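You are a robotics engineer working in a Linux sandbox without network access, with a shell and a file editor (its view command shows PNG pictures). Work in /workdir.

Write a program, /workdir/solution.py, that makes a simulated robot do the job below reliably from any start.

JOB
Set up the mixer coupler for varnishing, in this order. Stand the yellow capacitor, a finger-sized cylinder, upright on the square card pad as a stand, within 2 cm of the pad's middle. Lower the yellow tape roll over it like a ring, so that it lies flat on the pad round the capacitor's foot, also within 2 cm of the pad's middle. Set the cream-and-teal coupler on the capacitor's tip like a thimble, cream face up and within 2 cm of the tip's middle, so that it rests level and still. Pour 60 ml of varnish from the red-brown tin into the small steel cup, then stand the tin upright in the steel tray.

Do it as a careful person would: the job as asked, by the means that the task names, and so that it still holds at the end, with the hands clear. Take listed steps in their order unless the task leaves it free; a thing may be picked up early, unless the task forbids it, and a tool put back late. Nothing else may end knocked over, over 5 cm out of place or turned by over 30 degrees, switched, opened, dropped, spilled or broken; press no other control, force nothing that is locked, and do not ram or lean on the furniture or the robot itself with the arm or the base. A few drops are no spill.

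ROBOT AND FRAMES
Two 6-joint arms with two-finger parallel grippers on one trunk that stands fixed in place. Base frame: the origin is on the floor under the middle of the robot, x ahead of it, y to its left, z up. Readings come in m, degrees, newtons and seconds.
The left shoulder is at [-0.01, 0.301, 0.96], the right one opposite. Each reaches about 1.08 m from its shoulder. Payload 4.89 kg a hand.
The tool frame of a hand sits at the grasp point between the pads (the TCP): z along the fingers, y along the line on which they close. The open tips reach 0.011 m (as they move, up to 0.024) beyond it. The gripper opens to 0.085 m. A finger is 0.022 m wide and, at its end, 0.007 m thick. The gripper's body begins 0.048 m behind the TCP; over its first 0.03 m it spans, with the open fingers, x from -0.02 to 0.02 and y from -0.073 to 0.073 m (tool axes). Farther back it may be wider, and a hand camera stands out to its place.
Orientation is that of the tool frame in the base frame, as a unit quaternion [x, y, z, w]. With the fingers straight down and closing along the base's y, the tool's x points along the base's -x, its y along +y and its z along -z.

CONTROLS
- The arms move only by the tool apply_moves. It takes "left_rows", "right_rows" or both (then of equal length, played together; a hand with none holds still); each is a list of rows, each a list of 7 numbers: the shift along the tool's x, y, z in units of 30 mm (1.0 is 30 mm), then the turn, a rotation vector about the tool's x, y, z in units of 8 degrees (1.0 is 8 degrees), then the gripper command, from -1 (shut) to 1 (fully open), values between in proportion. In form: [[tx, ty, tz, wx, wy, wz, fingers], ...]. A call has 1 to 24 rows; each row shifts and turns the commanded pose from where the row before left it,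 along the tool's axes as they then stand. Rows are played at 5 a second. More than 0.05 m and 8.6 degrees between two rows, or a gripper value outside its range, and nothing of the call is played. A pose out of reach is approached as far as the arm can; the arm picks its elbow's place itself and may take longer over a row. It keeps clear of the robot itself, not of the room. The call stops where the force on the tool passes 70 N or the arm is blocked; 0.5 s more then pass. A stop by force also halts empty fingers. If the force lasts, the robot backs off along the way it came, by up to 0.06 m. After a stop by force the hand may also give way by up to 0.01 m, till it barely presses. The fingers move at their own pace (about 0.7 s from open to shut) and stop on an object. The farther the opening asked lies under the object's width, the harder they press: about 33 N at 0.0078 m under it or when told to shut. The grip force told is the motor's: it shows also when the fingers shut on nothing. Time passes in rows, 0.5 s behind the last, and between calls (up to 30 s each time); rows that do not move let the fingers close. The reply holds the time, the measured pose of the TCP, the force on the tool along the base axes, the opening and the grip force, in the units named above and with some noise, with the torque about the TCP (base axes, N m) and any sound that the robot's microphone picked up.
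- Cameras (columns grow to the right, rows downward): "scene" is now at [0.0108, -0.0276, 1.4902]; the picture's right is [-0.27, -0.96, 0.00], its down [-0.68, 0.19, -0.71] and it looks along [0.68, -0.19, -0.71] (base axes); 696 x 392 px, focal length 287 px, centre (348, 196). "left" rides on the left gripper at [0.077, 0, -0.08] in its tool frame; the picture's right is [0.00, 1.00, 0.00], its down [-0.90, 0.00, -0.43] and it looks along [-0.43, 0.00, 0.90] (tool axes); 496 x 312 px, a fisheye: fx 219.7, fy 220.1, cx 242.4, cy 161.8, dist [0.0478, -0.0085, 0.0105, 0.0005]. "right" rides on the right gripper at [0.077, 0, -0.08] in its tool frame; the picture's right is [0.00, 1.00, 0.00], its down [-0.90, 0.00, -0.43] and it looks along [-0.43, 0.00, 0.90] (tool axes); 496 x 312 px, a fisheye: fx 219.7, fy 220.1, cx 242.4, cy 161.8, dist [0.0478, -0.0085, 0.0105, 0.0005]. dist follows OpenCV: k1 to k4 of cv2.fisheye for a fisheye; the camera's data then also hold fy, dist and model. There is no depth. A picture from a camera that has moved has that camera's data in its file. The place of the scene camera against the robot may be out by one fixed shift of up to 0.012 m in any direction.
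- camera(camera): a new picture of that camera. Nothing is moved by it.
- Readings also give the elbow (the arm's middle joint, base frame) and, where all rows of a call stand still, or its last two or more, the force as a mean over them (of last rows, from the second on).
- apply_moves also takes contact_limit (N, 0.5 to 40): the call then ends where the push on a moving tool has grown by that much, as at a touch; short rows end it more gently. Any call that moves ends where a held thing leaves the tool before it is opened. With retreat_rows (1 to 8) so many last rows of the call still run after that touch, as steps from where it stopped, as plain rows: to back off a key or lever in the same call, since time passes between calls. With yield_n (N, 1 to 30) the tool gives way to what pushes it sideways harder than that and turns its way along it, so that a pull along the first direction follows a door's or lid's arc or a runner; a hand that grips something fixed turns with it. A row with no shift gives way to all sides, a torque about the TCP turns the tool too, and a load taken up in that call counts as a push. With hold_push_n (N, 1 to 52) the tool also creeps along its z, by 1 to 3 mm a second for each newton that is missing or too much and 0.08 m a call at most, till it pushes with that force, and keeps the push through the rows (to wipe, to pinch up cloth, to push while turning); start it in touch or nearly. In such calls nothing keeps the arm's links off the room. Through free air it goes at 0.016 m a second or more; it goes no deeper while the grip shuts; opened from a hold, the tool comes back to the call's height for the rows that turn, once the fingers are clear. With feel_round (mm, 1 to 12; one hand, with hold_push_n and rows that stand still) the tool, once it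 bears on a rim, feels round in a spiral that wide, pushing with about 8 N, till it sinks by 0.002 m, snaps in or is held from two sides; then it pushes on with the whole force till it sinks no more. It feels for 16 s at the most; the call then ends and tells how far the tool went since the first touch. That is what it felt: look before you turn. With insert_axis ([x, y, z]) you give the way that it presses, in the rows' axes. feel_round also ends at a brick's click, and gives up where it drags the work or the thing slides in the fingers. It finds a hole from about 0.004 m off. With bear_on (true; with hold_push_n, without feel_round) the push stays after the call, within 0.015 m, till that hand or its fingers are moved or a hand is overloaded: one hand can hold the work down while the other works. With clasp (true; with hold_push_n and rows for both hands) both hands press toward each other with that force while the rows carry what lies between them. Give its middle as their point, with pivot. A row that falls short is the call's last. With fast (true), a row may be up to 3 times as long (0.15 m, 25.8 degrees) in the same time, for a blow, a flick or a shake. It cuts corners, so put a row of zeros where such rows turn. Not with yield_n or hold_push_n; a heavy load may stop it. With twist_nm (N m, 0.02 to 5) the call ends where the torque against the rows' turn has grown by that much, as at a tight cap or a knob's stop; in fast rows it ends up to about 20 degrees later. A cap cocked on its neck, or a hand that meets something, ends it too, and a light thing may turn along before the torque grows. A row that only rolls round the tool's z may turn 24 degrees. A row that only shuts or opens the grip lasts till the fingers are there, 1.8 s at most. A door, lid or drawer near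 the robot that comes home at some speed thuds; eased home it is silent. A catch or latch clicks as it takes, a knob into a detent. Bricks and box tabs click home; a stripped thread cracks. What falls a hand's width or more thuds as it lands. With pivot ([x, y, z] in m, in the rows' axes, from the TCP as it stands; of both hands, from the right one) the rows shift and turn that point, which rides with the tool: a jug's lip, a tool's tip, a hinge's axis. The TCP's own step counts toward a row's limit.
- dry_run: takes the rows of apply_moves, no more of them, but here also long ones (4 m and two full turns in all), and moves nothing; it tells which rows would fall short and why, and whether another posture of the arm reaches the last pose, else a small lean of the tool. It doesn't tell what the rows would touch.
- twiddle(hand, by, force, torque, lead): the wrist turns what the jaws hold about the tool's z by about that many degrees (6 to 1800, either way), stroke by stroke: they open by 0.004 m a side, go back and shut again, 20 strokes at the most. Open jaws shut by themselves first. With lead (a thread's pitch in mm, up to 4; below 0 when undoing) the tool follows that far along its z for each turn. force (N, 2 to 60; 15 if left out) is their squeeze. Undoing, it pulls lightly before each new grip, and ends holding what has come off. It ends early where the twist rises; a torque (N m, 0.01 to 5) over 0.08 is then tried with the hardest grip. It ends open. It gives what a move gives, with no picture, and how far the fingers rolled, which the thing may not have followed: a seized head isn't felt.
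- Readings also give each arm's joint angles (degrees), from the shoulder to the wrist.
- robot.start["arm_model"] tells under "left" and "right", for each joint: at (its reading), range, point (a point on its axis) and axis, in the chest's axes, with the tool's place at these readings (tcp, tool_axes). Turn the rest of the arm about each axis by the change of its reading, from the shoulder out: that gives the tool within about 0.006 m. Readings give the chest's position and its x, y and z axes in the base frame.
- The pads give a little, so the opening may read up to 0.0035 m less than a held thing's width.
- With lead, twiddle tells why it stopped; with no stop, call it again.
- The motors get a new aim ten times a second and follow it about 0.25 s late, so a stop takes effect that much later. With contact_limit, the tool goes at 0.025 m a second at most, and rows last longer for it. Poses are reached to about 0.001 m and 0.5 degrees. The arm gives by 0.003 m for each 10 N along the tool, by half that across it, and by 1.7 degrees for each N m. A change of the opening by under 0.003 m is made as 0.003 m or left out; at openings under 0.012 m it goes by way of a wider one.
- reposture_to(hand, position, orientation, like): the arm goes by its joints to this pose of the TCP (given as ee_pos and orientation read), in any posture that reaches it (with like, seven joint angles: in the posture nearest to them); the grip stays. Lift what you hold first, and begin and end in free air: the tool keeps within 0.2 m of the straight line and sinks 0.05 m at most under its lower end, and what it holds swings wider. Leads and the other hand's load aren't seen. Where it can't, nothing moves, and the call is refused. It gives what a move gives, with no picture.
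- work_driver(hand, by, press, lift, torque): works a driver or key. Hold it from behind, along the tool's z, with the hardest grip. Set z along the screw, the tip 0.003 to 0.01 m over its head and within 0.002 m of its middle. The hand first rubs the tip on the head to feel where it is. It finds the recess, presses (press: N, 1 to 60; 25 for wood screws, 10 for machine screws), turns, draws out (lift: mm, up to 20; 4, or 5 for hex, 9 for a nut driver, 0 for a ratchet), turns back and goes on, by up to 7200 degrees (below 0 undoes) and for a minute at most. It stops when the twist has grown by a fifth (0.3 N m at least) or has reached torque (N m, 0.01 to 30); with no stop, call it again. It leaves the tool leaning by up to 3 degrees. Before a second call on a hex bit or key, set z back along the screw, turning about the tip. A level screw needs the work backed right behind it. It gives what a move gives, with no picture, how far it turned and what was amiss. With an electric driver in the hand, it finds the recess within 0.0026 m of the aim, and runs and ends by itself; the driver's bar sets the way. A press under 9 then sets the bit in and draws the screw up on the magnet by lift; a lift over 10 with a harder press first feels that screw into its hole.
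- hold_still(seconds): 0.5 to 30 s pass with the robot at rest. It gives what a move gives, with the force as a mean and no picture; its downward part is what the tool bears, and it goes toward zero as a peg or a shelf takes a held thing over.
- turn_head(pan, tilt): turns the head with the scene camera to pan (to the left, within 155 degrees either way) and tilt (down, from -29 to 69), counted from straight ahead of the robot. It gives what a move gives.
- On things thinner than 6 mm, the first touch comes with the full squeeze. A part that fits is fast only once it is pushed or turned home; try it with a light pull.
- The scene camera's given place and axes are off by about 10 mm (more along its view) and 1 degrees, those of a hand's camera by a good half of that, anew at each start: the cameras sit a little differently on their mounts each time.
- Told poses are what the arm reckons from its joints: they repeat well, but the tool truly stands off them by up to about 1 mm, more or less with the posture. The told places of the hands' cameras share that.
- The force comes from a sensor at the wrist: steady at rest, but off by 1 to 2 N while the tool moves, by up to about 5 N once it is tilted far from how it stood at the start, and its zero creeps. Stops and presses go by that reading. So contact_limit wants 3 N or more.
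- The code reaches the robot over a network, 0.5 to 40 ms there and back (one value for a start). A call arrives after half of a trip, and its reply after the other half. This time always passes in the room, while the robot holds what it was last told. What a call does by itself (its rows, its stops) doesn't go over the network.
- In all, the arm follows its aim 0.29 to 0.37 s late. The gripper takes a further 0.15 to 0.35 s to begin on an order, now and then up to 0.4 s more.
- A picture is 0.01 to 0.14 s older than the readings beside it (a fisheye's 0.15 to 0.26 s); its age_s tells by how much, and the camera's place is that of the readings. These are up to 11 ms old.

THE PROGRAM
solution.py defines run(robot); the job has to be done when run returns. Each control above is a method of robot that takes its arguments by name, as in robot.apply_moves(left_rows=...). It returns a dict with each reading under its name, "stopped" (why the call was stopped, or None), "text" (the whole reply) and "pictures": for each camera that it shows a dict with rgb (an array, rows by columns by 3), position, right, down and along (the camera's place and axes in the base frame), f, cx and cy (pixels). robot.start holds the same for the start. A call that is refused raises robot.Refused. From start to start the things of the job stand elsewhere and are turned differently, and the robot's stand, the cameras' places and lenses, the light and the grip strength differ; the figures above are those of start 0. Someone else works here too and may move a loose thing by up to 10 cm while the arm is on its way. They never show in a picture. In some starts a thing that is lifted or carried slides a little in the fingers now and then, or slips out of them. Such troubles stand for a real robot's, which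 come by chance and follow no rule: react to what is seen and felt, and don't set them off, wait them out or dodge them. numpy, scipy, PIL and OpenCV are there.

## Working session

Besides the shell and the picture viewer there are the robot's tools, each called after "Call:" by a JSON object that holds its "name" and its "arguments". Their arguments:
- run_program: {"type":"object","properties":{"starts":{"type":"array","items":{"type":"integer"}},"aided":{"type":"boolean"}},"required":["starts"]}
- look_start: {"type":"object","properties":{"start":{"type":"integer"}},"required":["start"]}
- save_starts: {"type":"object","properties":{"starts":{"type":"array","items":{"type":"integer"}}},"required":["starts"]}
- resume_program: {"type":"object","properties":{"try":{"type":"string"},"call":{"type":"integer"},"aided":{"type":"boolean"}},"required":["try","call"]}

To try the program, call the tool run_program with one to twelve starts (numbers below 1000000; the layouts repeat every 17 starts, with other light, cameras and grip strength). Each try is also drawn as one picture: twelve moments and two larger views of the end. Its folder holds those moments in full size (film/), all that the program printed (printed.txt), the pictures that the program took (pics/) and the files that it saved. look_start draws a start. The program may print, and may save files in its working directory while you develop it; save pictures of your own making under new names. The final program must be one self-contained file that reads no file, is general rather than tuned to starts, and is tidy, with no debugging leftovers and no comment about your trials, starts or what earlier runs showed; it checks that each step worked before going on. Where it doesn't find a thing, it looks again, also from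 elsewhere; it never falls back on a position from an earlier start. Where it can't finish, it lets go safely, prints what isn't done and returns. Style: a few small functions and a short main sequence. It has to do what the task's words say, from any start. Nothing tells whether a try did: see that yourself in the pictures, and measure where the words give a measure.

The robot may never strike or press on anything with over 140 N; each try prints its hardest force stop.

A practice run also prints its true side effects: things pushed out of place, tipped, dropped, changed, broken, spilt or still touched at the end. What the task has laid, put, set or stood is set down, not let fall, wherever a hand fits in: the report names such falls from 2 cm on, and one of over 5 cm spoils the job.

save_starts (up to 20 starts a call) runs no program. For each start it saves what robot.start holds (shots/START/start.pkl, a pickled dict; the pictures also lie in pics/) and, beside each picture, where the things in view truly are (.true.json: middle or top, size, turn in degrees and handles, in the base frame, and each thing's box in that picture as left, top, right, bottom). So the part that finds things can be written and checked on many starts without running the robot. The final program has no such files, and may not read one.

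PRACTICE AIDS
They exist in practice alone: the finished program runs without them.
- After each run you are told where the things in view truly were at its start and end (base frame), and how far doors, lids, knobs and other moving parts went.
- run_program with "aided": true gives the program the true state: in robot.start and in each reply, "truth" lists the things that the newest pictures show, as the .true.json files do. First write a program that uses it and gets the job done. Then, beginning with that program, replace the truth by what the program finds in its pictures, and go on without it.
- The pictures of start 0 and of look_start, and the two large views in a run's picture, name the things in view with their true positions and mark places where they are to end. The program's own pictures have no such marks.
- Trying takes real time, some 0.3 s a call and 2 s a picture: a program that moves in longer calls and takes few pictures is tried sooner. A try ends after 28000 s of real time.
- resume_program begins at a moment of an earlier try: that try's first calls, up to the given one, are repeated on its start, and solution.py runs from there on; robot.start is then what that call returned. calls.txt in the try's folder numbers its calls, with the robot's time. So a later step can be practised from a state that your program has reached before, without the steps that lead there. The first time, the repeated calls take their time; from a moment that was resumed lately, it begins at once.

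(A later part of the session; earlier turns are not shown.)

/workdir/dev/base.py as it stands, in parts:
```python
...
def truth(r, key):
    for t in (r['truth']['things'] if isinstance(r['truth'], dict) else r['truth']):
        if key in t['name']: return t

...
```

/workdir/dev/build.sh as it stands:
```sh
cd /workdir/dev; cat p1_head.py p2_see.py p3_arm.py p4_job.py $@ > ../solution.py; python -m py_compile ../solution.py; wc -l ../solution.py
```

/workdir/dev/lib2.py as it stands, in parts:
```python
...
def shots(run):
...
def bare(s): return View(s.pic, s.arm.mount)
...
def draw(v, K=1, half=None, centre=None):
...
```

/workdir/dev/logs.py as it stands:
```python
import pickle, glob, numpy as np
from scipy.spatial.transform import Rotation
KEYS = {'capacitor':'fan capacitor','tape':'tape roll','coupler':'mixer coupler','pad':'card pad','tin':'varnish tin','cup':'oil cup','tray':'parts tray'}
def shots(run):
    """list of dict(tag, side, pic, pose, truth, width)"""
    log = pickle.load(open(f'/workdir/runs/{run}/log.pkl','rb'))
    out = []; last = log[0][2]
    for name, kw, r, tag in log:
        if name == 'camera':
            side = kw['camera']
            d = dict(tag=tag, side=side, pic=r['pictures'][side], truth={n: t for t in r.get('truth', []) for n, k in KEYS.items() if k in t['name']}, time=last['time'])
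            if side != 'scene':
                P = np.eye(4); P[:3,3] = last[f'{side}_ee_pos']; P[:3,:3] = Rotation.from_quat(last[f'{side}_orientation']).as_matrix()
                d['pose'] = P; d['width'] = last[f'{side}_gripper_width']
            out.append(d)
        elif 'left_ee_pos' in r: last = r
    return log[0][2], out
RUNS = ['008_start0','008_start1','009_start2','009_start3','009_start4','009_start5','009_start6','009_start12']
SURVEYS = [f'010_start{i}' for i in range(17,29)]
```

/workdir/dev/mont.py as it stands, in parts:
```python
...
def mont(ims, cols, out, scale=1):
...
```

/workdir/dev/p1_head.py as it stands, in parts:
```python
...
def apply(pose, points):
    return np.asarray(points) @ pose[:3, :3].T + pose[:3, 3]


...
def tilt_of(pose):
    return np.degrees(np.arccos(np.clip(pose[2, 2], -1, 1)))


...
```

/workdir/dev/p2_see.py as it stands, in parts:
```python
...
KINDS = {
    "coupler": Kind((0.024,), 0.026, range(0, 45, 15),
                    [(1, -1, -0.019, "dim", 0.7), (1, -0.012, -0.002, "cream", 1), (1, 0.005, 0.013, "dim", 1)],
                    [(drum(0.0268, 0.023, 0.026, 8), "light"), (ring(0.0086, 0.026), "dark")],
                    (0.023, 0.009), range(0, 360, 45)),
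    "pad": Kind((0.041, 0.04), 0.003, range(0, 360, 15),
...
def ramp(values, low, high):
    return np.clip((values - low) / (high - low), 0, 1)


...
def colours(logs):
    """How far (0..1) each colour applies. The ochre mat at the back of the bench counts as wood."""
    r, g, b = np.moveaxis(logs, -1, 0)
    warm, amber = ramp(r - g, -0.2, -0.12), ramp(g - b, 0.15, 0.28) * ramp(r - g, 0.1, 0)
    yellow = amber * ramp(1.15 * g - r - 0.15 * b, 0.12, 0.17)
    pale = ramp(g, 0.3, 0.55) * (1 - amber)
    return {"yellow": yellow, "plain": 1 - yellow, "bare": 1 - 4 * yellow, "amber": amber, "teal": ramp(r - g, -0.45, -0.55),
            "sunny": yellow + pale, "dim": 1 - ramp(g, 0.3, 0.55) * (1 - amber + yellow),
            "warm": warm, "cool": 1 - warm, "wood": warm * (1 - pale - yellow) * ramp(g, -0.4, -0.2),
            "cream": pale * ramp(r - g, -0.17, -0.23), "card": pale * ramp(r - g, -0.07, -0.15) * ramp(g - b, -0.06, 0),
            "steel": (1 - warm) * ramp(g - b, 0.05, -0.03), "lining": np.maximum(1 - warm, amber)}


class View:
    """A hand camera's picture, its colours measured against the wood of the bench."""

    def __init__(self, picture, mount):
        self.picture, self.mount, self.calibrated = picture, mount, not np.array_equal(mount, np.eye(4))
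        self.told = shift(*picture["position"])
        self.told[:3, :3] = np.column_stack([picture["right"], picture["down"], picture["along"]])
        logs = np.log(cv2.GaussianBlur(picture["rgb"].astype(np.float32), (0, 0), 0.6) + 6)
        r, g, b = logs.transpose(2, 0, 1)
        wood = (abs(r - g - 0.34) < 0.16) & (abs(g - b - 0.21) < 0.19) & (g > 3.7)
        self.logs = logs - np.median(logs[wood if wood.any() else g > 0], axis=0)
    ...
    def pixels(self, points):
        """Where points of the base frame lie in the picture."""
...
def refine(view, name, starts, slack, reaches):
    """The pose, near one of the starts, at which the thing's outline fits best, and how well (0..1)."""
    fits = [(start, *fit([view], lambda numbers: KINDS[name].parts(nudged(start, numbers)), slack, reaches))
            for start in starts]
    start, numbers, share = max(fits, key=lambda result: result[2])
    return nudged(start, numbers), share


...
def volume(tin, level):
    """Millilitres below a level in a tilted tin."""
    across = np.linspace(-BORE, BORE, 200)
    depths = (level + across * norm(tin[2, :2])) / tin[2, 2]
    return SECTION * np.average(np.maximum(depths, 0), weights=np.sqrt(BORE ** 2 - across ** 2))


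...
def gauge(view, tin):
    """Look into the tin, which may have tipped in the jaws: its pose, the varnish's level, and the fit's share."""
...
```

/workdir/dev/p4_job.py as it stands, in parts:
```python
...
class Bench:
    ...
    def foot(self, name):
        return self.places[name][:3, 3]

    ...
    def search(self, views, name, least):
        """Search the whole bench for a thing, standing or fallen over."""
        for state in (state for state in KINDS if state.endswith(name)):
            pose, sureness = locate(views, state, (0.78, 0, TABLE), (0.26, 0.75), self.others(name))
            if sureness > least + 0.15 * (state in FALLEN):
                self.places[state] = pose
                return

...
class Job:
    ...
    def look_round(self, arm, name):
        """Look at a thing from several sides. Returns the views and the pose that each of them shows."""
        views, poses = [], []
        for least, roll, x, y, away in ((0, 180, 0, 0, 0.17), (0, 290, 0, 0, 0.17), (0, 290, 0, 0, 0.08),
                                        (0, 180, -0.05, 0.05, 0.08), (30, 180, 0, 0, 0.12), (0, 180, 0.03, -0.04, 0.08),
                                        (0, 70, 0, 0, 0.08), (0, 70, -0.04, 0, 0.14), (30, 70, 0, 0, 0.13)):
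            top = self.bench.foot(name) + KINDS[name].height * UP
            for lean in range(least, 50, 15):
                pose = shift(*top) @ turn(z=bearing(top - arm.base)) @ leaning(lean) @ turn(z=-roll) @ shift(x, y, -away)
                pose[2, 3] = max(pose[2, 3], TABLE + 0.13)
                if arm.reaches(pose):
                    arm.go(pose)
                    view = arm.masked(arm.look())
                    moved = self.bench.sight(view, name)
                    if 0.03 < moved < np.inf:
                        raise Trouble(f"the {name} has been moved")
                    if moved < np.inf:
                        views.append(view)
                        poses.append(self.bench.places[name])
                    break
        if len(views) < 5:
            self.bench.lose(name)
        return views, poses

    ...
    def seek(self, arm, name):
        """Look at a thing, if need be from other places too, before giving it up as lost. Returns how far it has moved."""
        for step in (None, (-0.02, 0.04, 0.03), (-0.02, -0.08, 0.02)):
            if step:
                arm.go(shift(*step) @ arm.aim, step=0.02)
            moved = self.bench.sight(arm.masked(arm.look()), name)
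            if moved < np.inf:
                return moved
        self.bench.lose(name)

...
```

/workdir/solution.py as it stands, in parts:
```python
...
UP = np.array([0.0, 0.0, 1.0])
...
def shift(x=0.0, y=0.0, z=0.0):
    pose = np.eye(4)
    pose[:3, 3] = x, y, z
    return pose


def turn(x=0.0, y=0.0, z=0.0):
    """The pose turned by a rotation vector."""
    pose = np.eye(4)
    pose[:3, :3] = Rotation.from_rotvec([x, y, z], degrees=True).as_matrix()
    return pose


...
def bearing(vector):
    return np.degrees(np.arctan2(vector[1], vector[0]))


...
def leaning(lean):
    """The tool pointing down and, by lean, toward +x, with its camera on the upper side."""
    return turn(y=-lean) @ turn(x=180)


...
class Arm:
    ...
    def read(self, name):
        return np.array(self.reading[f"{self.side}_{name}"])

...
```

Call:
{"name": "run_program", "arguments": {"starts": [2,8], "aided": true}}

```text
start 2: the program ran to its end; ended at 928 s after 442 calls; force stops 0; side effects: coupler tipped; coupler on the floor; coupler was dropped, not set down; picture: runs/025_start2/film.png
truly, at the start (base frame, m): 2.25 microfarad fan capacitor middle [0.934, -0.253, 0.786], turned 109.0 degrees; corrugated card pad middle [0.728, 0.008, 0.761], turned 37.0 degrees; insulating tape roll middle [0.811, -0.246, 0.769], turned -1.0 degrees; mixer coupler middle [0.713, -0.168, 0.773], turned -82.0 degrees; varnish tin middle [0.98, 0.371, 0.792], turned 86.0 degrees; steel oil cup middle [0.732, 0.146, 0.783], turned 145.0 degrees; steel parts tray middle [0.797, 0.339, 0.777], turned 179.0 degrees
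truly, at the end (base frame, m): 2.25 microfarad fan capacitor middle [0.728, 0.009, 0.789], turned 173.0 degrees; corrugated card pad middle [0.728, 0.008, 0.761], turned 37.0 degrees; insulating tape roll middle [0.726, 0.012, 0.772], turned 3.0 degrees; mixer coupler middle [0.836, 0.309, 0.022], turned 57.0 degrees; varnish tin middle [0.98, 0.371, 0.792], turned 86.0 degrees; steel oil cup middle [0.732, 0.146, 0.783], turned 145.0 degrees; steel parts tray middle [0.797, 0.339, 0.777], turned 179.0 degrees
truly, parts that move: stator shaft slides from 0 (shut) to 10 (open) mm: 0 at the start, 0 to 0 on the way, 0 at the end; blue motor shaft turns from 0 (shut) to 360 (open) degrees: -0 at the start, -0 to -0 on the way, -0 at the end; sound bar power key slides from 0 (shut) to 2 (open) mm: -0 at the start, -0 to -0 on the way, -0 at the end
 84   135 ** let fall capacitor 
Trouble: the capacitor slipped out
116   180 ** let fall tape 
Trouble: the tape slipped out
131   200 ** MOVED coupler [60. 62.  0.] tilt 0 
156   230 ** let fall coupler 
Trouble: the coupler slipped out
Trouble: the coupler is not where it was
Trouble: not found: coupler
Trouble: not found: coupler
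Trouble: not found: coupler
Trouble: not found: coupler
Not done: coupler, varnish, tin

start 8: the program ran to its end; ended at 435 s after 268 calls; force stops 0; side effects: none; picture: runs/025_start8/film.png
truly, at the start (base frame, m): 2.25 microfarad fan capacitor middle [0.815, -0.492, 0.786], turned -124.0 degrees; corrugated card pad middle [0.748, -0.09, 0.761], turned 171.0 degrees; insulating tape roll middle [0.741, -0.551, 0.769], turned 165.0 degrees; mixer coupler middle [0.635, -0.012, 0.773], turned 125.0 degrees; varnish tin middle [0.745, 0.281, 0.792], turned -65.0 degrees; steel oil cup middle [0.74, 0.066, 0.783], turned -159.0 degrees; steel parts tray middle [0.805, 0.497, 0.777], turned 125.0 degrees
truly, at the end (base frame, m): 2.25 microfarad fan capacitor middle [0.747, -0.089, 0.789], turned -98.0 degrees; corrugated card pad middle [0.748, -0.09, 0.761], turned 171.0 degrees; insulating tape roll middle [0.745, -0.088, 0.772], turned 160.0 degrees; mixer coupler middle [0.741, -0.089, 0.828], turned -17.0 degrees; varnish tin middle [0.806, 0.5, 0.796], turned -29.0 degrees; steel oil cup middle [0.74, 0.066, 0.783], turned -159.0 degrees; steel parts tray middle [0.805, 0.497, 0.777], turned 125.0 degrees
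truly, parts that move: stator shaft slides from 0 (shut) to 10 (open) mm: 0 at the start, 0 to 0 on the way, 0 at the end; blue motor shaft turns from 0 (shut) to 360 (open) degrees: -0 at the start, -0 to -0 on the way, -0 at the end; sound bar power key slides from 0 (shut) to 2 (open) mm: -0 at the start, -0 to -0 on the way, -0 at the end
 67   105 ** let fall capacitor 
Trouble: the capacitor slipped out
101   156 ** let fall tape 
Trouble: the tape slipped out
135   207 ** let fall coupler 
Trouble: the coupler slipped out
252   404 ** let fall tin 
Trouble: the tin slipped out
Done.
```

```bash
cd /workdir; grep -h "MOVED" runs/01[5-9]*/out.txt runs/02*/out.txt | python -c "
import sys,re,collections,numpy as np
C=collections.Counter()
for l in sys.stdin:
    m=re.search(r'MOVED (\w+) \[(.*)\] tilt (\d+)',l); v=np.array(m.group(2).split(),float)
    if np.hypot(*v[:2])>25 and abs(v[2])<2 and int(m.group(3))<3: C[m.group(1)]+=1
print(C)"; ls -d runs/01[5-9]* runs/02* | wc -l; awk 'length>120 {print FILENAME": "FNR": "length}' dev/p*.py
```

```text
Counter({'capacitor': 8, 'coupler': 3, 'tape': 3, 'cup': 1})
55
dev/p2_see.py: 104: 125
dev/p4_job.py: 211: 121
dev/p4_job.py: 235: 123
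```

```bash
cd /workdir/dev; python - <<'E'
s=open('p2_see.py').read()
s=s.replace('''            "warm": warm, "cool": 1 - warm, "wood": warm * (1 - pale - yellow) * ramp(g, -0.4, -0.2),
''','''            "warm": warm, "cool": 1 - warm, "wood": warm * (1 - pale - yellow) * ramp(g, -0.4, -0.2),
''')
a=s.index('    return {"yellow": yellow, "plain"'); b=s.index("\n\nclass View")
s=s[:a]+'''    return {"yellow": yellow, "plain": 1 - yellow, "bare": 1 - 4 * yellow, "sunny": yellow + pale, "amber": amber,
            "dim": 1 - ramp(g, 0.3, 0.55) * (1 - amber + yellow), "teal": ramp(r - g, -0.45, -0.55),
            "warm": warm, "cool": 1 - warm, "wood": warm * (1 - pale - yellow) * ramp(g, -0.4, -0.2),
            "steel": (1 - warm) * ramp(g - b, 0.05, -0.03), "lining": np.maximum(1 - warm, amber),
            "cream": pale * ramp(r - g, -0.17, -0.23), "card": pale * ramp(r - g, -0.07, -0.15) * ramp(g - b, -0.06, 0)}
'''+s[b:]
s=s.replace('"""How far (0..1) each colour applies.','"""How far (up to 1) each colour applies.')
open('p2_see.py','w').write(s)
s=open('p4_job.py').read()
s=s.replace('''            top = self.bench.foot(name) + KINDS[name].height * UP
            for lean in range(least, 50, 15):
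                pose = shift(*top) @ turn(z=bearing(top - arm.base)) @ leaning(lean) @ turn(z=-roll) @ shift(x, y, -away)
''','''            top = self.bench.foot(name) + KINDS[name].height * UP
            facing = shift(*top) @ turn(z=bearing(top - arm.base))
            for lean in range(least, 50, 15):
                pose = facing @ leaning(lean) @ turn(z=-roll) @ shift(x, y, -away)
''')
s=s.replace('"""Look at a thing, if need be from other places too, before giving it up as lost. Returns how far it has moved."""','"""Look at a thing, if need be from elsewhere too, before giving it up. Returns how far it has moved."""')
open('p4_job.py','w').write(s)
E
awk 'length>120 {print FILENAME": "FNR": "length}' p*.py; sh build.sh rec.py; python -m pyflakes ../solution.py 2>&1 | head
```

```text
1155 ../solution.py
python3.13: No module named pyflakes
```

Call:
{"name": "run_program", "arguments": {"starts": [54,55,56,57,58,59,60,61,62,63,64,65], "aided": true}}

```text
start 54: the program ran to its end; ended at 370 s after 241 calls; force stops 0; side effects: none; picture: runs/026_start54/film.png
truly, at the start (base frame, m): 2.25 microfarad fan capacitor middle [0.742, -0.223, 0.786], turned 22.0 degrees; corrugated card pad middle [0.759, 0.047, 0.761], turned 7.0 degrees; insulating tape roll middle [0.761, -0.306, 0.769], turned -8.0 degrees; mixer coupler middle [0.867, 0.064, 0.773], turned 46.0 degrees; varnish tin middle [0.714, 0.303, 0.792], turned 90.0 degrees; steel oil cup middle [0.834, 0.377, 0.783], turned -21.0 degrees; steel parts tray middle [0.863, 0.603, 0.777], turned 137.0 degrees
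truly, at the end (base frame, m): 2.25 microfarad fan capacitor middle [0.76, 0.047, 0.789], turned 22.0 degrees; corrugated card pad middle [0.759, 0.047, 0.761], turned 7.0 degrees; insulating tape roll middle [0.76, 0.048, 0.772], turned -8.0 degrees; mixer coupler middle [0.759, 0.048, 0.828], turned 122.0 degrees; varnish tin middle [0.861, 0.601, 0.796], turned 96.0 degrees; steel oil cup middle [0.834, 0.377, 0.783], turned -21.0 degrees; steel parts tray middle [0.863, 0.603, 0.777], turned 137.0 degrees
truly, parts that move: stator shaft slides from 0 (shut) to 10 (open) mm: 0 at the start, 0 to 0 on the way, 0 at the end; blue motor shaft turns from 0 (shut) to 360 (open) degrees: -0 at the start, -0 to -0 on the way, -0 at the end; sound bar power key slides from 0 (shut) to 2 (open) mm: -0 at the start, -0 to -0 on the way, -0 at the end
Done.

start 55: the program ran to its end; ended at 374 s after 240 calls; force stops 0; side effects: none; picture: runs/026_start55/film.png
truly, at the start (base frame, m): 2.25 microfarad fan capacitor middle [0.859, -0.259, 0.786], turned 9.0 degrees; corrugated card pad middle [0.637, -0.016, 0.761], turned 5.0 degrees; insulating tape roll middle [0.736, -0.074, 0.769], turned -127.0 degrees; mixer coupler middle [0.683, -0.309, 0.773], turned 149.0 degrees; varnish tin middle [0.86, 0.311, 0.792], turned -171.0 degrees; steel oil cup middle [0.799, 0.177, 0.783], turned -43.0 degrees; steel parts tray middle [0.676, 0.627, 0.777], turned -88.0 degrees
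truly, at the end (base frame, m): 2.25 microfarad fan capacitor middle [0.636, -0.015, 0.789], turned 50.0 degrees; corrugated card pad middle [0.637, -0.016, 0.761], turned 5.0 degrees; insulating tape roll middle [0.636, -0.014, 0.772], turned -100.0 degrees; mixer coupler middle [0.637, -0.014, 0.828], turned 87.0 degrees; varnish tin middle [0.677, 0.626, 0.796], turned -98.0 degrees; steel oil cup middle [0.799, 0.177, 0.783], turned -43.0 degrees; steel parts tray middle [0.676, 0.627, 0.777], turned -88.0 degrees
truly, parts that move: stator shaft slides from 0 (shut) to 10 (open) mm: 0 at the start, 0 to 0 on the way, 0 at the end; blue motor shaft turns from 0 (shut) to 360 (open) degrees: -0 at the start, -0 to -0 on the way, -0 at the end; sound bar power key slides from 0 (shut) to 2 (open) mm: -0 at the start, -0 to -0 on the way, -0 at the end
Done.

start 56: the program ran to its end; ended at 335 s after 231 calls; force stops 0; side effects: none; picture: runs/026_start56/film.png
truly, at the start (base frame, m): 2.25 microfarad fan capacitor middle [0.746, -0.519, 0.786], turned -68.0 degrees; corrugated card pad middle [0.683, -0.109, 0.761], turned -62.0 degrees; insulating tape roll middle [0.724, -0.457, 0.769], turned 0.0 degrees; mixer coupler middle [0.662, -0.267, 0.773], turned -96.0 degrees; varnish tin middle [0.758, 0.074, 0.792], turned 29.0 degrees; steel oil cup middle [0.641, 0.134, 0.783], turned -157.0 degrees; steel parts tray middle [0.687, 0.37, 0.777], turned 159.0 degrees
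truly, at the end (base frame, m): 2.25 microfarad fan capacitor middle [0.684, -0.107, 0.789], turned -58.0 degrees; corrugated card pad middle [0.683, -0.109, 0.761], turned -62.0 degrees; insulating tape roll middle [0.683, -0.107, 0.772], turned 10.0 degrees; mixer coupler middle [0.683, -0.106, 0.828], turned -111.0 degrees; varnish tin middle [0.688, 0.374, 0.796], turned 9.0 degrees; steel oil cup middle [0.641, 0.134, 0.783], turned -157.0 degrees; steel parts tray middle [0.687, 0.37, 0.777], turned 159.0 degrees
truly, parts that move: stator shaft slides from 0 (shut) to 10 (open) mm: 0 at the start, 0 to 0 on the way, 0 at the end; blue motor shaft turns from 0 (shut) to 360 (open) degrees: -0 at the start, -0 to -0 on the way, -0 at the end
Done.

start 57: the program ran to its end; ended at 375 s after 242 calls; force stops 0; side effects: none; picture: runs/026_start57/film.png
truly, at the start (base frame, m): 2.25 microfarad fan capacitor middle [0.695, -0.307, 0.786], turned -131.0 degrees; corrugated card pad middle [0.665, 0.02, 0.761], turned -86.0 degrees; insulating tape roll middle [0.651, -0.215, 0.769], turned 7.0 degrees; mixer coupler middle [0.716, -0.142, 0.773], turned -171.0 degrees; varnish tin middle [0.59, 0.228, 0.792], turned 171.0 degrees; steel oil cup middle [0.689, 0.237, 0.783], turned 86.0 degrees; steel parts tray middle [0.738, 0.472, 0.777], turned 155.0 degrees; test probe middle [0.818, -0.166, 0.763], turned 0.0 degrees; test probe middle [0.838, -0.173, 0.763], turned 0.0 degrees; stator shaft middle [0.934, -0.29, 0.806], slid to 0.0 (shut 0.0, open 0.01); half-stripped stator middle [0.934, -0.29, 0.772], turned -82.0 degrees
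truly, at the end (base frame, m): 2.25 microfarad fan capacitor middle [0.666, 0.02, 0.789], turned -129.0 degrees; corrugated card pad middle [0.665, 0.02, 0.761], turned -86.0 degrees; insulating tape roll middle [0.667, 0.023, 0.772], turned 8.0 degrees; mixer coupler middle [0.666, 0.022, 0.828], turned -148.0 degrees; varnish tin middle [0.741, 0.476, 0.796], turned 171.0 degrees; steel oil cup middle [0.689, 0.237, 0.783], turned 86.0 degrees; steel parts tray middle [0.738, 0.472, 0.777], turned 155.0 degrees
truly, parts that move: stator shaft slides from 0 (shut) to 10 (open) mm: 0 at the start, 0 to 0 on the way, 0 at the end; blue motor shaft turns from 0 (shut) to 360 (open) degrees: -0 at the start, -0 to -0 on the way, -0 at the end
Done.

start 58: the program ran to its end; ended at 480 s after 305 calls; force stops 0; side effects: none; picture: runs/026_start58/film.png
truly, at the start (base frame, m): 2.25 microfarad fan capacitor middle [0.832, -0.348, 0.786], turned -113.0 degrees; corrugated card pad middle [0.736, -0.212, 0.761], turned 60.0 degrees; insulating tape roll middle [0.867, -0.489, 0.769], turned 137.0 degrees; mixer coupler middle [0.661, -0.393, 0.773], turned -16.0 degrees; varnish tin middle [0.638, -0.072, 0.792], turned -39.0 degrees; steel oil cup middle [0.792, -0.057, 0.783], turned 106.0 degrees; steel parts tray middle [0.751, 0.283, 0.777], turned -169.0 degrees
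truly, at the end (base frame, m): 2.25 microfarad fan capacitor middle [0.735, -0.21, 0.789], turned -63.0 degrees; corrugated card pad middle [0.736, -0.212, 0.761], turned 60.0 degrees; insulating tape roll middle [0.735, -0.209, 0.772], turned -173.0 degrees; mixer coupler middle [0.736, -0.208, 0.828], turned -32.0 degrees; varnish tin middle [0.753, 0.288, 0.796], turned -38.0 degrees; steel oil cup middle [0.792, -0.057, 0.783], turned 106.0 degrees; steel parts tray middle [0.751, 0.283, 0.777], turned -169.0 degrees
truly, parts that move: stator shaft slides from 0 (shut) to 10 (open) mm: 0 at the start, 0 to 0 on the way, 0 at the end; blue motor shaft turns from 0 (shut) to 360 (open) degrees: -0 at the start, -0 to -0 on the way, -0 at the end; sound bar power key slides from 0 (shut) to 2 (open) mm: -0 at the start, -0 to -0 on the way, -0 at the end
Trouble: the varnish or the cup is not seen as expected
Done.

start 59: the program ran to its end; ended at 400 s after 244 calls; force stops 0; side effects: none; picture: runs/026_start59/film.png
truly, at the start (base frame, m): 2.25 microfarad fan capacitor middle [0.815, -0.492, 0.786], turned -124.0 degrees; corrugated card pad middle [0.748, -0.09, 0.761], turned 171.0 degrees; insulating tape roll middle [0.741, -0.551, 0.769], turned 165.0 degrees; mixer coupler middle [0.635, -0.012, 0.773], turned 125.0 degrees; varnish tin middle [0.745, 0.281, 0.792], turned -65.0 degrees; steel oil cup middle [0.74, 0.066, 0.783], turned -159.0 degrees; steel parts tray middle [0.805, 0.497, 0.777], turned 125.0 degrees; test probe middle [0.888, -0.123, 0.763], turned 0.0 degrees; stator shaft middle [0.984, -0.24, 0.806], slid to 0.0 (shut 0.0, open 0.01)
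truly, at the end (base frame, m): 2.25 microfarad fan capacitor middle [0.747, -0.089, 0.789], turned -94.0 degrees; corrugated card pad middle [0.748, -0.09, 0.761], turned 171.0 degrees; insulating tape roll middle [0.747, -0.09, 0.772], turned 164.0 degrees; mixer coupler middle [0.746, -0.09, 0.828], turned -17.0 degrees; varnish tin middle [0.805, 0.5, 0.796], turned -30.0 degrees; steel oil cup middle [0.74, 0.066, 0.783], turned -159.0 degrees; steel parts tray middle [0.805, 0.497, 0.777], turned 125.0 degrees
truly, parts that move: stator shaft slides from 0 (shut) to 10 (open) mm: 0 at the start, 0 to 0 on the way, 0 at the end; blue motor shaft turns from 0 (shut) to 360 (open) degrees: -0 at the start, -0 to -0 on the way, -0 at the end; sound bar power key slides from 0 (shut) to 2 (open) mm: -0 at the start, -0 to -0 on the way, -0 at the end
Done.

start 60: the program ran to its end; ended at 332 s after 216 calls; force stops 0; side effects: none; picture: runs/026_start60/film.png
truly, at the start (base frame, m): 2.25 microfarad fan capacitor middle [0.83, -0.567, 0.786], turned -99.0 degrees; corrugated card pad middle [0.764, -0.267, 0.761], turned 82.0 degrees; insulating tape roll middle [0.676, -0.547, 0.769], turned -78.0 degrees; mixer coupler middle [0.603, -0.533, 0.773], turned 5.0 degrees; varnish tin middle [0.699, 0.091, 0.792], turned -171.0 degrees; steel oil cup middle [0.575, 0.082, 0.783], turned 173.0 degrees; steel parts tray middle [0.682, 0.338, 0.777], turned -121.0 degrees; test probe middle [0.818, -0.116, 0.763], turned 0.0 degrees; test probe middle [0.838, -0.123, 0.763], turned 0.0 degrees
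truly, at the end (base frame, m): 2.25 microfarad fan capacitor middle [0.763, -0.266, 0.789], turned -68.0 degrees; corrugated card pad middle [0.764, -0.267, 0.761], turned 82.0 degrees; insulating tape roll middle [0.763, -0.264, 0.772], turned -118.0 degrees; mixer coupler middle [0.764, -0.266, 0.828], turned 1.0 degrees; varnish tin middle [0.681, 0.343, 0.796], turned -162.0 degrees; steel oil cup middle [0.575, 0.082, 0.783], turned 173.0 degrees; steel parts tray middle [0.682, 0.338, 0.777], turned -121.0 degrees
truly, parts that move: stator shaft slides from 0 (shut) to 10 (open) mm: 0 at the start, 0 to 0 on the way, 0 at the end; blue motor shaft turns from 0 (shut) to 360 (open) degrees: -0 at the start, -0 to -0 on the way, -0 at the end; sound bar power key slides from 0 (shut) to 2 (open) mm: -0 at the start, -0 to -0 on the way, -0 at the end
Done.

start 61: the program ran to its end; ended at 488 s after 315 calls; force stops 0; side effects: none; picture: runs/026_start61/film.png
truly, at the start (base frame, m): 2.25 microfarad fan capacitor middle [0.791, -0.528, 0.786], turned -116.0 degrees; corrugated card pad middle [0.653, -0.087, 0.761], turned 98.0 degrees; insulating tape roll middle [0.631, -0.496, 0.769], turned -169.0 degrees; mixer coupler middle [0.768, -0.46, 0.773], turned -145.0 degrees; varnish tin middle [0.874, 0.231, 0.792], turned 7.0 degrees; steel oil cup middle [0.621, 0.06, 0.783], turned -48.0 degrees; steel parts tray middle [0.678, 0.478, 0.777], turned -151.0 degrees
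truly, at the end (base frame, m): 2.25 microfarad fan capacitor middle [0.653, -0.086, 0.789], turned -106.0 degrees; corrugated card pad middle [0.653, -0.087, 0.761], turned 98.0 degrees; insulating tape roll middle [0.652, -0.084, 0.772], turned -168.0 degrees; mixer coupler middle [0.653, -0.086, 0.828], turned 178.0 degrees; varnish tin middle [0.679, 0.477, 0.796], turned 84.0 degrees; steel oil cup middle [0.621, 0.06, 0.783], turned -48.0 degrees; steel parts tray middle [0.678, 0.478, 0.777], turned -151.0 degrees
truly, parts that move: stator shaft slides from 0 (shut) to 10 (open) mm: 0 at the start, 0 to 0 on the way, 0 at the end; blue motor shaft turns from 0 (shut) to 360 (open) degrees: -0 at the start, -0 to -0 on the way, -0 at the end; sound bar power key slides from 0 (shut) to 2 (open) mm: -0 at the start, -0 to -0 on the way, -0 at the end
Trouble: the coupler has slid in the jaws
139   214 ** STOP stopped in row 8 (right hand): the held thing left the tool; the commanded pose is now the measured one 
Trouble: the right arm was stopped: stopped in row 8 (right hand): the held thing left the tool; the commanded pose is now the measured one
Done.

start 62: the program ran to its end; ended at 404 s after 256 calls; force stops 0; side effects: none; picture: runs/026_start62/film.png
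truly, at the start (base frame, m): 2.25 microfarad fan capacitor middle [0.61, -0.225, 0.786], turned -32.0 degrees; corrugated card pad middle [0.732, -0.173, 0.761], turned -107.0 degrees; insulating tape roll middle [0.616, -0.446, 0.769], turned -143.0 degrees; mixer coupler middle [0.756, -0.292, 0.773], turned -159.0 degrees; varnish tin middle [0.763, 0.155, 0.792], turned 1.0 degrees; steel oil cup middle [0.639, 0.006, 0.783], turned -50.0 degrees; steel parts tray middle [0.772, 0.432, 0.777], turned 72.0 degrees
truly, at the end (base frame, m): 2.25 microfarad fan capacitor middle [0.734, -0.173, 0.789], turned -92.0 degrees; corrugated card pad middle [0.733, -0.173, 0.761], turned -107.0 degrees; insulating tape roll middle [0.734, -0.172, 0.772], turned -123.0 degrees; mixer coupler middle [0.734, -0.172, 0.828], turned -102.0 degrees; varnish tin middle [0.772, 0.436, 0.796], turned 52.0 degrees; steel oil cup middle [0.639, 0.006, 0.783], turned -50.0 degrees; steel parts tray middle [0.772, 0.432, 0.777], turned 72.0 degrees
truly, parts that move: stator shaft slides from 0 (shut) to 10 (open) mm: 0 at the start, 0 to 0 on the way, 0 at the end; sound bar power key slides from 0 (shut) to 2 (open) mm: -0 at the start, -0 to -0 on the way, -0 at the end
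Done.

start 63: the program ran to its end; ended at 394 s after 252 calls; force stops 0; side effects: none; picture: runs/026_start63/film.png
truly, at the start (base frame, m): 2.25 microfarad fan capacitor middle [0.864, -0.34, 0.786], turned -148.0 degrees; corrugated card pad middle [0.704, -0.274, 0.761], turned 31.0 degrees; insulating tape roll middle [0.948, -0.537, 0.769], turned 105.0 degrees; mixer coupler middle [0.679, -0.113, 0.773], turned 51.0 degrees; varnish tin middle [0.844, -0.072, 0.792], turned -9.0 degrees; steel oil cup middle [0.685, -0.021, 0.783], turned -60.0 degrees; steel parts tray middle [0.83, 0.294, 0.777], turned -45.0 degrees
truly, at the end (base frame, m): 2.25 microfarad fan capacitor middle [0.703, -0.273, 0.789], turned -68.0 degrees; corrugated card pad middle [0.704, -0.274, 0.761], turned 31.0 degrees; insulating tape roll middle [0.701, -0.272, 0.772], turned 175.0 degrees; mixer coupler middle [0.703, -0.275, 0.828], turned -157.0 degrees; varnish tin middle [0.831, 0.298, 0.796], turned 44.0 degrees; steel oil cup middle [0.685, -0.021, 0.783], turned -60.0 degrees; steel parts tray middle [0.83, 0.294, 0.777], turned -45.0 degrees
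truly, parts that move: stator shaft slides from 0 (shut) to 10 (open) mm: 0 at the start, 0 to 0 on the way, 0 at the end; blue motor shaft turns from 0 (shut) to 360 (open) degrees: -0 at the start, -0 to -0 on the way, -0 at the end; sound bar power key slides from 0 (shut) to 2 (open) mm: -0 at the start, -0 to -0 on the way, -0 at the end
Done.

start 64: the program ran to its end; ended at 407 s after 252 calls; force stops 0; side effects: none; picture: runs/026_start64/film.png
truly, at the start (base frame, m): 2.25 microfarad fan capacitor middle [0.628, -0.361, 0.786], turned 55.0 degrees; corrugated card pad middle [0.655, -0.036, 0.761], turned -152.0 degrees; insulating tape roll middle [0.634, -0.491, 0.769], turned -53.0 degrees; mixer coupler middle [0.765, -0.443, 0.773], turned 13.0 degrees; varnish tin middle [0.704, 0.131, 0.792], turned 150.0 degrees; steel oil cup middle [0.816, -0.031, 0.783], turned 161.0 degrees; steel parts tray middle [0.746, 0.494, 0.777], turned -32.0 degrees
truly, at the end (base frame, m): 2.25 microfarad fan capacitor middle [0.654, -0.037, 0.789], turned 65.0 degrees; corrugated card pad middle [0.655, -0.036, 0.761], turned -152.0 degrees; insulating tape roll middle [0.654, -0.036, 0.772], turned -54.0 degrees; mixer coupler middle [0.654, -0.037, 0.828], turned 23.0 degrees; varnish tin middle [0.745, 0.496, 0.796], turned -161.0 degrees; steel oil cup middle [0.816, -0.031, 0.783], turned 161.0 degrees; steel parts tray middle [0.746, 0.494, 0.777], turned -32.0 degrees
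truly, parts that move: stator shaft slides from 0 (shut) to 10 (open) mm: 0 at the start, 0 to 0 on the way, 0 at the end; blue motor shaft turns from 0 (shut) to 360 (open) degrees: -0 at the start, -0 to -0 on the way, -0 at the end; sound bar power key slides from 0 (shut) to 2 (open) mm: -0 at the start, -0 to -0 on the way, -0 at the end
Done.

start 65: the program ran to its end; ended at 375 s after 246 calls; force stops 0; side effects: none; picture: runs/026_start65/film.png
truly, at the start (base frame, m): 2.25 microfarad fan capacitor middle [0.727, -0.261, 0.786], turned -72.0 degrees; corrugated card pad middle [0.741, -0.066, 0.761], turned 3.0 degrees; insulating tape roll middle [0.889, -0.319, 0.769], turned -123.0 degrees; mixer coupler middle [0.67, -0.173, 0.773], turned -128.0 degrees; varnish tin middle [0.682, 0.17, 0.792], turned -167.0 degrees; steel oil cup middle [0.817, 0.197, 0.783], turned -169.0 degrees; steel parts tray middle [0.727, 0.525, 0.777], turned -23.0 degrees
truly, at the end (base frame, m): 2.25 microfarad fan capacitor middle [0.741, -0.065, 0.789], turned -62.0 degrees; corrugated card pad middle [0.741, -0.066, 0.761], turned 3.0 degrees; insulating tape roll middle [0.741, -0.065, 0.772], turned -63.0 degrees; mixer coupler middle [0.742, -0.064, 0.828], turned 172.0 degrees; varnish tin middle [0.728, 0.524, 0.796], turned -137.0 degrees; steel oil cup middle [0.817, 0.197, 0.783], turned -169.0 degrees; steel parts tray middle [0.727, 0.525, 0.777], turned -23.0 degrees
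truly, parts that move: stator shaft slides from 0 (shut) to 10 (open) mm: 0 at the start, 0 to 0 on the way, 0 at the end; blue motor shaft turns from 0 (shut) to 360 (open) degrees: -0 at the start, -0 to -0 on the way, -0 at the end; sound bar power key slides from 0 (shut) to 2 (open) mm: -0 at the start, -0 to -0 on the way, -0 at the end
Done.
```

```bash
cd /workdir; grep -A200 "plan .* tin cup" runs/026_start58/out.txt | cut -c1-150 | grep -v "look_round" | head -70; echo; grep -B6 -A8 "has slid" runs/026_start61/out.txt | cut -c1-170; for f in runs/026_*/out.txt; do echo -n "$f "; grep gauge $f | awk '$10>20 {l=$4; k=$12} END {printf "left %s keep %s dose %.1f\n", l, k, k+60-l}'; done
```

```text
167   249 plan right tin cup [  1.2 330. ] [247M 22s]
173   267 gauge 127.7 room 346.8 share 0.80 tilt 1.1 keep 0.0 [247M 23s]
173   267 sight seek:cup<close_in:cup:tin cup moved 9.5 share 0.67 err [-1, -1, -1] tilt 0 hand 0.94 err [-2, 0, -2] tilt 3 [247M 23s]
175   270 gauge 125.3 room 347.1 share 0.74 tilt 1.0 keep 0.0 [247M 23s]
175   270 sight close_in:cup:tin<pour cup moved 1.3 share 0.85 err [0, -1, -1] tilt 0 hand 0.87 err [-3, 1, -2] tilt 2 [247M 23s]
177   274 gauge 122.9 room 350.1 share 0.81 tilt 0.3 keep 0.0 [247M 23s]
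177   274 sight close_in:cup:tin<pour cup moved nan share 0.00 err [0, -1, -1] tilt 0 hand 0.90 err [-3, 0, -2] tilt 1 [247M 23s]
183   286 gauge 109.5 room 224.0 share 0.80 tilt 29.2 keep 0.0 [247M 23s]
183   286 sight measure<pour cup moved 0.8 share 1.00 err [-1, -1, -1] tilt 0 hand 0.87 err [-3, 1, -1] tilt 26 [247M 23s]
186   290 gauge 114.9 room 209.5 share 0.65 tilt 31.9 keep 0.0 [247M 24s]
186   290 sight measure<pour cup moved 0.2 share 1.00 err [-1, -1, -1] tilt 0 hand 0.87 err [-2, 1, 0] tilt 29 [247M 24s]
189   294 gauge 104.7 room 177.3 share 0.53 tilt 37.4 keep 0.0 [247M 24s]
189   294 sight measure<pour cup moved 0.2 share 0.98 err [-1, -1, -1] tilt 0 hand 0.93 err [-2, 1, 0] tilt 32 [247M 24s]
192   298 gauge 101.1 room 165.7 share 0.46 tilt 39.2 keep 0.0 [247M 24s]
192   298 sight measure<pour cup moved 0.2 share 1.00 err [-1, -1, -1] tilt 0 hand 0.90 err [-3, 1, 0] tilt 35 [247M 24s]
193   298 gauge 102.5 room 168.0 share 0.47 tilt 38.9 keep 0.0 [247M 24s]
193   298 sight measure<pour cup moved 0.1 share 1.00 err [-1, -1, -1] tilt 0 hand 0.90 err [-3, 1, 0] tilt 35 [247M 24s]
194   298 gauge 105.1 room 161.0 share 0.50 tilt 40.0 keep 0.0 [247M 24s]
194   298 sight measure<pour cup moved 0.0 share 1.00 err [-1, -1, -1] tilt 0 hand 0.90 err [-3, 1, 0] tilt 35 [247M 24s]
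Trouble: the varnish or the cup is not seen as expected
208   330 touch, left 44.3 [247M 25s]
212   337 plan right tin tin [  0. 430.] [247M 25s]
214   338 sight seek:tin<close_in:tin:tin tin moved 1.2 share 1.00 err [0, -1, 0] tilt 0  [247M 25s]
216   342 sight close_in:tin:tin<pick:tin tin moved 0.2 share 0.84 err [0, -1, 0] tilt 0  [247M 25s]
218   345 sight close_in:tin:tin<pick:tin tin moved 1.3 share 0.92 err [0, -2, 0] tilt 0  [247M 25s]
220   347 sight close_in:tin:tin<pick:tin tin moved nan share 0.00 err [0, -2, 0] tilt 0  [247M 25s]
221   349 width 80.1 [247M 25s]
224   354 width 82.9 [247M 25s]
227   360 width 83.2 [247M 25s]
230   365 width 80.1 [247M 25s]
232   366 gauge 118.7 room 339.1 share 0.94 tilt 3.1 keep 0.0 [247M 25s]
232   366 plan right tin cup [ 0.2 10. ] [247M 26s]
236   372 gauge 131.6 room 345.9 share 0.75 tilt 1.3 keep 0.0 [247M 26s]
236   372 sight seek:cup<close_in:cup:tin cup moved 0.5 share 0.83 err [-1, -1, -1] tilt 0 hand 0.95 err [-2, -2, -2] tilt 3 [247M 26s]
238   376 gauge 124.5 room 349.0 share 0.89 tilt 0.6 keep 0.0 [247M 26s]
238   376 sight close_in:cup:tin<pour cup moved 0.2 share 0.98 err [-1, -1, -1] tilt 0 hand 0.92 err [-2, -2, -2] tilt 1 [247M 26s]
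240   379 gauge 124.1 room 348.2 share 0.92 tilt 0.8 keep 0.0 [247M 27s]
240   379 sight close_in:cup:tin<pour cup moved nan share 0.00 err [-1, -1, -1] tilt 0 hand 1.00 err [-2, -3, -2] tilt 2 [247M 27s]
246   390 gauge 153.2 room 237.9 share 0.89 tilt 26.5 keep 0.0 [247M 27s]
246   390 sight measure<pour cup moved 0.9 share 1.00 err [-1, -2, -1] tilt 0 hand 0.91 err [-2, -2, 0] tilt 26 [247M 27s]
249   395 gauge 154.1 room 224.7 share 0.84 tilt 29.1 keep 0.0 [247M 27s]
249   395 sight measure<pour cup moved 1.0 share 0.92 err [0, -2, -1] tilt 0 hand 0.90 err [-2, -2, 0] tilt 29 [247M 27s]
252   399 gauge 152.9 room 205.4 share 0.88 tilt 32.6 keep 0.0 [247M 27s]
252   399 sight measure<pour cup moved 0.2 share 0.94 err [0, -2, -1] tilt 0 hand 0.91 err [-2, -3, -1] tilt 32 [247M 27s]
255   403 gauge 154.2 room 188.8 share 0.89 tilt 35.5 keep 0.0 [247M 27s]
255   403 sight measure<pour cup moved 0.9 share 0.98 err [-1, -2, -1] tilt 0 hand 0.95 err [-2, -2, -1] tilt 35 [247M 27s]
258   407 gauge 153.5 room 172.3 share 0.91 tilt 38.2 keep 0.0 [247M 27s]
258   407 sight measure<pour cup moved 0.3 share 1.00 err [-1, -2, -1] tilt 0 hand 0.98 err [-2, -3, -2] tilt 38 [247M 27s]
261   411 gauge 155.0 room 154.5 share 0.87 tilt 41.0 keep 93.5 [247M 28s]
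261   411 sight measure<pour cup moved 0.3 share 1.00 err [-1, -2, -1] tilt 0 hand 0.98 err [-2, -2, -2] tilt 41 [247M 28s]
264   415 gauge 143.3 room 140.1 share 0.64 tilt 43.4 keep 93.5 [247M 28s]
264   415 sight measure<pour cup moved 0.5 share 0.98 err [-1, -3, -1] tilt 0 hand 1.00 err [-1, -2, -2] tilt 44 [247M 28s]
267   419 gauge 130.6 room 125.5 share 0.70 tilt 46.0 keep 93.5 [247M 28s]
267   419 sight measure<pour cup moved 0.5 share 1.00 err [-1, -2, -1] tilt 0 hand 1.00 err [-2, -3, -1] tilt 46 [247M 28s]
270   423 gauge 114.3 room 110.2 share 0.69 tilt 48.9 keep 93.5 [247M 28s]
270   423 sight measure<pour cup moved 0.0 share 1.00 err [-1, -2, -1] tilt 0 hand 1.00 err [-1, -3, -1] tilt 49 [247M 28s]
273   427 gauge 102.2 room 98.6 share 0.66 tilt 51.4 keep 93.5 [247M 28s]
273   427 sight measure<pour cup moved 0.1 share 0.96 err [-1, -2, -1] tilt 0 hand 0.98 err [-2, -3, -1] tilt 52 [247M 28s]
276   431 gauge 94.4 room 90.3 share 0.68 tilt 53.2 keep 93.5 [247M 29s]
276   431 sight measure<pour cup moved 0.3 share 0.98 err [-1, -2, -1] tilt 0 hand 0.99 err [-2, -3, -1] tilt 53 [247M 29s]
283   440 plan right tin tray [ 1. 70.] [247M 29s]
287   446 gauge 102.1 room 340.7 share 0.86 tilt 2.6 keep 93.5 [247M 29s]
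287   446 sight seek:tray<close_in:tray:tin tray moved 4.6 share 0.96 err [0, 1, 0] tilt 0 hand 0.89 err [-1, -3, -2] tilt 3 [247M 29s]
289   451 gauge 64.6 room 344.5 share 0.73 tilt 1.7 keep 93.5 [247M 29s]
289   451 sight close_in:tray:tin<put:tin tray moved 2.1 share 0.97 err [1, 2, 0] tilt 0 hand 0.58 err [0, -2, -2] tilt 0 [247M 29s]
291   456 gauge 63.6 room 346.1 share 0.79 tilt 1.3 keep 93.5 [247M 30s]
291   456 sight close_in:tray:tin<put:tin tray moved nan share 0.00 err [1, 2, 0] tilt 0 hand 0.72 err [0, -2, -2] tilt 2 [247M 30s]
293   458 gauge 64.2 room 350.2 share 0.78 tilt 0.3 keep 93.5 [247M 30s]
293   458 sight close_in:tray:tin<put:tin tray moved nan share 0.00 err [1, 2, 0] tilt 0 hand 0.70 err [0, -3, -2] tilt 1 [247M 30s]
295   463 touch, left 8.4 [247M 30s]

122   188 sight seek:coupler<close_in:coupler: coupler moved 4.3 share 1.00 err [-1, 0, 0] tilt 0  [204M 19s]
124   192 sight close_in:coupler:coupler<pick: coupler moved 0.2 share 1.00 err [-1, 0, 0] tilt 0  [204M 19s]
126   194 sight close_in:coupler:coupler<pick: coupler moved 0.6 share 1.00 err [0, 0, 0] tilt 0  [204M 19s]
128   196 sight close_in:coupler:coupler<pick: coupler moved 0.4 share 1.00 err [0, -1, 0] tilt 0  [204M 19s]
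129   198 width 48.1 [204M 19s]
131   200 plan right coupler capacitor [  1.5 100. ] [204M 20s]
Trouble: the coupler has slid in the jaws
139   214 ** STOP stopped in row 8 (right hand): the held thing left the tool; the commanded pose is now the measured one 
Trouble: the right arm was stopped: stopped in row 8 (right hand): the held thing left the tool; the commanded pose is now the measured one
165   252 locate coupler 10 0.84 err [-1, 0, 0] tilt 0 [227M 22s]
165   252 plan right coupler coupler [1.000e-01 4.945e+02] [227M 22s]
167   258 sight seek:coupler<close_in:coupler: coupler moved 1.6 share 1.00 err [0, 1, 0] tilt 0 hand 0.75 err [1, -5, -6] tilt 18 [227M 22s]
169   262 sight close_in:coupler:coupler<pick: coupler moved 0.2 share 1.00 err [0, 1, 0] tilt 0  [227M 22s]
171   264 sight close_in:coupler:coupler<pick: coupler moved 0.3 share 1.00 err [0, 1, 0] tilt 0  [227M 22s]
173   266 sight close_in:coupler:coupler<pick: coupler moved 0.7 share 1.00 err [1, 0, 0] tilt 0  [227M 22s]
runs/026_start54/out.txt left 81.1 keep 80.6 dose 59.5
runs/026_start55/out.txt left 105.5 keep 106.8 dose 61.3
runs/026_start56/out.txt left 62.2 keep 61.1 dose 58.9
runs/026_start57/out.txt left 68.8 keep 67.8 dose 59.0
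runs/026_start58/out.txt left 94.4 keep 93.5 dose 59.1
runs/026_start59/out.txt left 95.7 keep 95.9 dose 60.2
runs/026_start60/out.txt left 96.6 keep 96.9 dose 60.3
runs/026_start61/out.txt left 91.5 keep 90.6 dose 59.1
runs/026_start62/out.txt left 59.4 keep 59.9 dose 60.5
runs/026_start63/out.txt left 75.2 keep 75.7 dose 60.5
runs/026_start64/out.txt left 56.4 keep 59.1 dose 62.7
runs/026_start65/out.txt left 72.0 keep 72.6 dose 60.6
```

```bash
cd /workdir/dev; cat > t_g2.py <<'E'
from lib2 import *
run=sys.argv[1]; S=shots(run); ims=[]
for i in map(int,sys.argv[2:]):
    s=S[i]; a=s.arm; v=bare(s)
    starts=[shift(z=-sag)@a.pose@a.seat for sag in (0,.004,.008)]
    p,sh=refine(v,'tin',starts,(0.003, 0.001, 0.003, 0, 0, 0), (0.003, 0.0015, 0))
    p,l,sh=gauge(v,p); print(i,round(volume(p,l),1),round(sh,2),round(tilt_of(p),1),s.truth['tin']['tilt'])
    c=v.pixels(apply(p,.04*UP)); ims.append(draw(v,2,110,c))
mont(ims,4,'/workdir/pics/tip.png')
E
python t_g2.py 026_start58 177 183 186 192 246 252 258 264; grep gauge ../runs/026_start64/out.txt | cut -c1-80
```

```text
177 122.9 0.81 0.3 1
183 109.5 0.8 29.2 26
186 114.9 0.65 31.9 29
192 101.1 0.46 39.2 35
246 153.2 0.89 26.5 26
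252 152.9 0.88 32.6 32
258 153.5 0.91 38.2 38
264 143.3 0.64 43.4 44
164   252 gauge 83.8 room 349.3 share 0.90 tilt 0.5 keep 0.0 [199M 19s]
170   271 gauge 82.8 room 350.2 share 0.95 tilt 0.3 keep 0.0 [199M 20s]
172   275 gauge 82.1 room 350.0 share 0.95 tilt 0.3 keep 0.0 [199M 20s]
174   278 gauge 82.8 room 350.2 share 0.95 tilt 0.3 keep 0.0 [199M 20s]
180   290 gauge 135.2 room 230.1 share 0.87 tilt 28.0 keep 0.0 [199M 20s]
183   294 gauge 118.8 room 218.0 share 0.89 tilt 30.4 keep 0.0 [199M 20s]
186   298 gauge 118.7 room 201.4 share 0.94 tilt 33.4 keep 0.0 [199M 21s]
189   302 gauge 120.6 room 183.4 share 0.93 tilt 36.4 keep 0.0 [199M 21s]
192   306 gauge 120.0 room 166.9 share 0.70 tilt 39.0 keep 0.0 [199M 21s]
195   310 gauge 119.1 room 147.0 share 0.74 tilt 42.2 keep 0.0 [199M 21s]
198   314 gauge 118.9 room 132.4 share 0.76 tilt 44.7 keep 0.0 [199M 21s]
201   318 gauge 119.8 room 117.4 share 0.77 tilt 47.5 keep 59.1 [199M 21s]
204   322 gauge 109.0 room 102.8 share 0.79 tilt 50.4 keep 59.1 [199M 22s]
207   326 gauge 94.4 room 90.0 share 0.80 tilt 53.3 keep 59.1 [199M 22s]
210   330 gauge 80.4 room 77.2 share 0.83 tilt 56.4 keep 59.1 [199M 22s]
213   334 gauge 70.3 room 68.5 share 0.83 tilt 58.6 keep 59.1 [199M 22s]
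216   338 gauge 63.7 room 60.9 share 0.83 tilt 60.8 keep 59.1 [199M 22s]
219   342 gauge 56.4 room 56.6 share 0.80 tilt 62.0 keep 59.1 [199M 23s]
233   369 gauge 44.9 room 349.1 share 0.87 tilt 0.5 keep 59.1 [199M 23s]
235   375 gauge 53.5 room 344.7 share 0.81 tilt 1.7 keep 59.1 [199M 24s]
237   379 gauge 58.4 room 349.3 share 0.95 tilt 0.5 keep 59.1 [199M 24s]
239   382 gauge 59.7 room 350.5 share 0.90 tilt 0.2 keep 59.1 [199M 24s]
```

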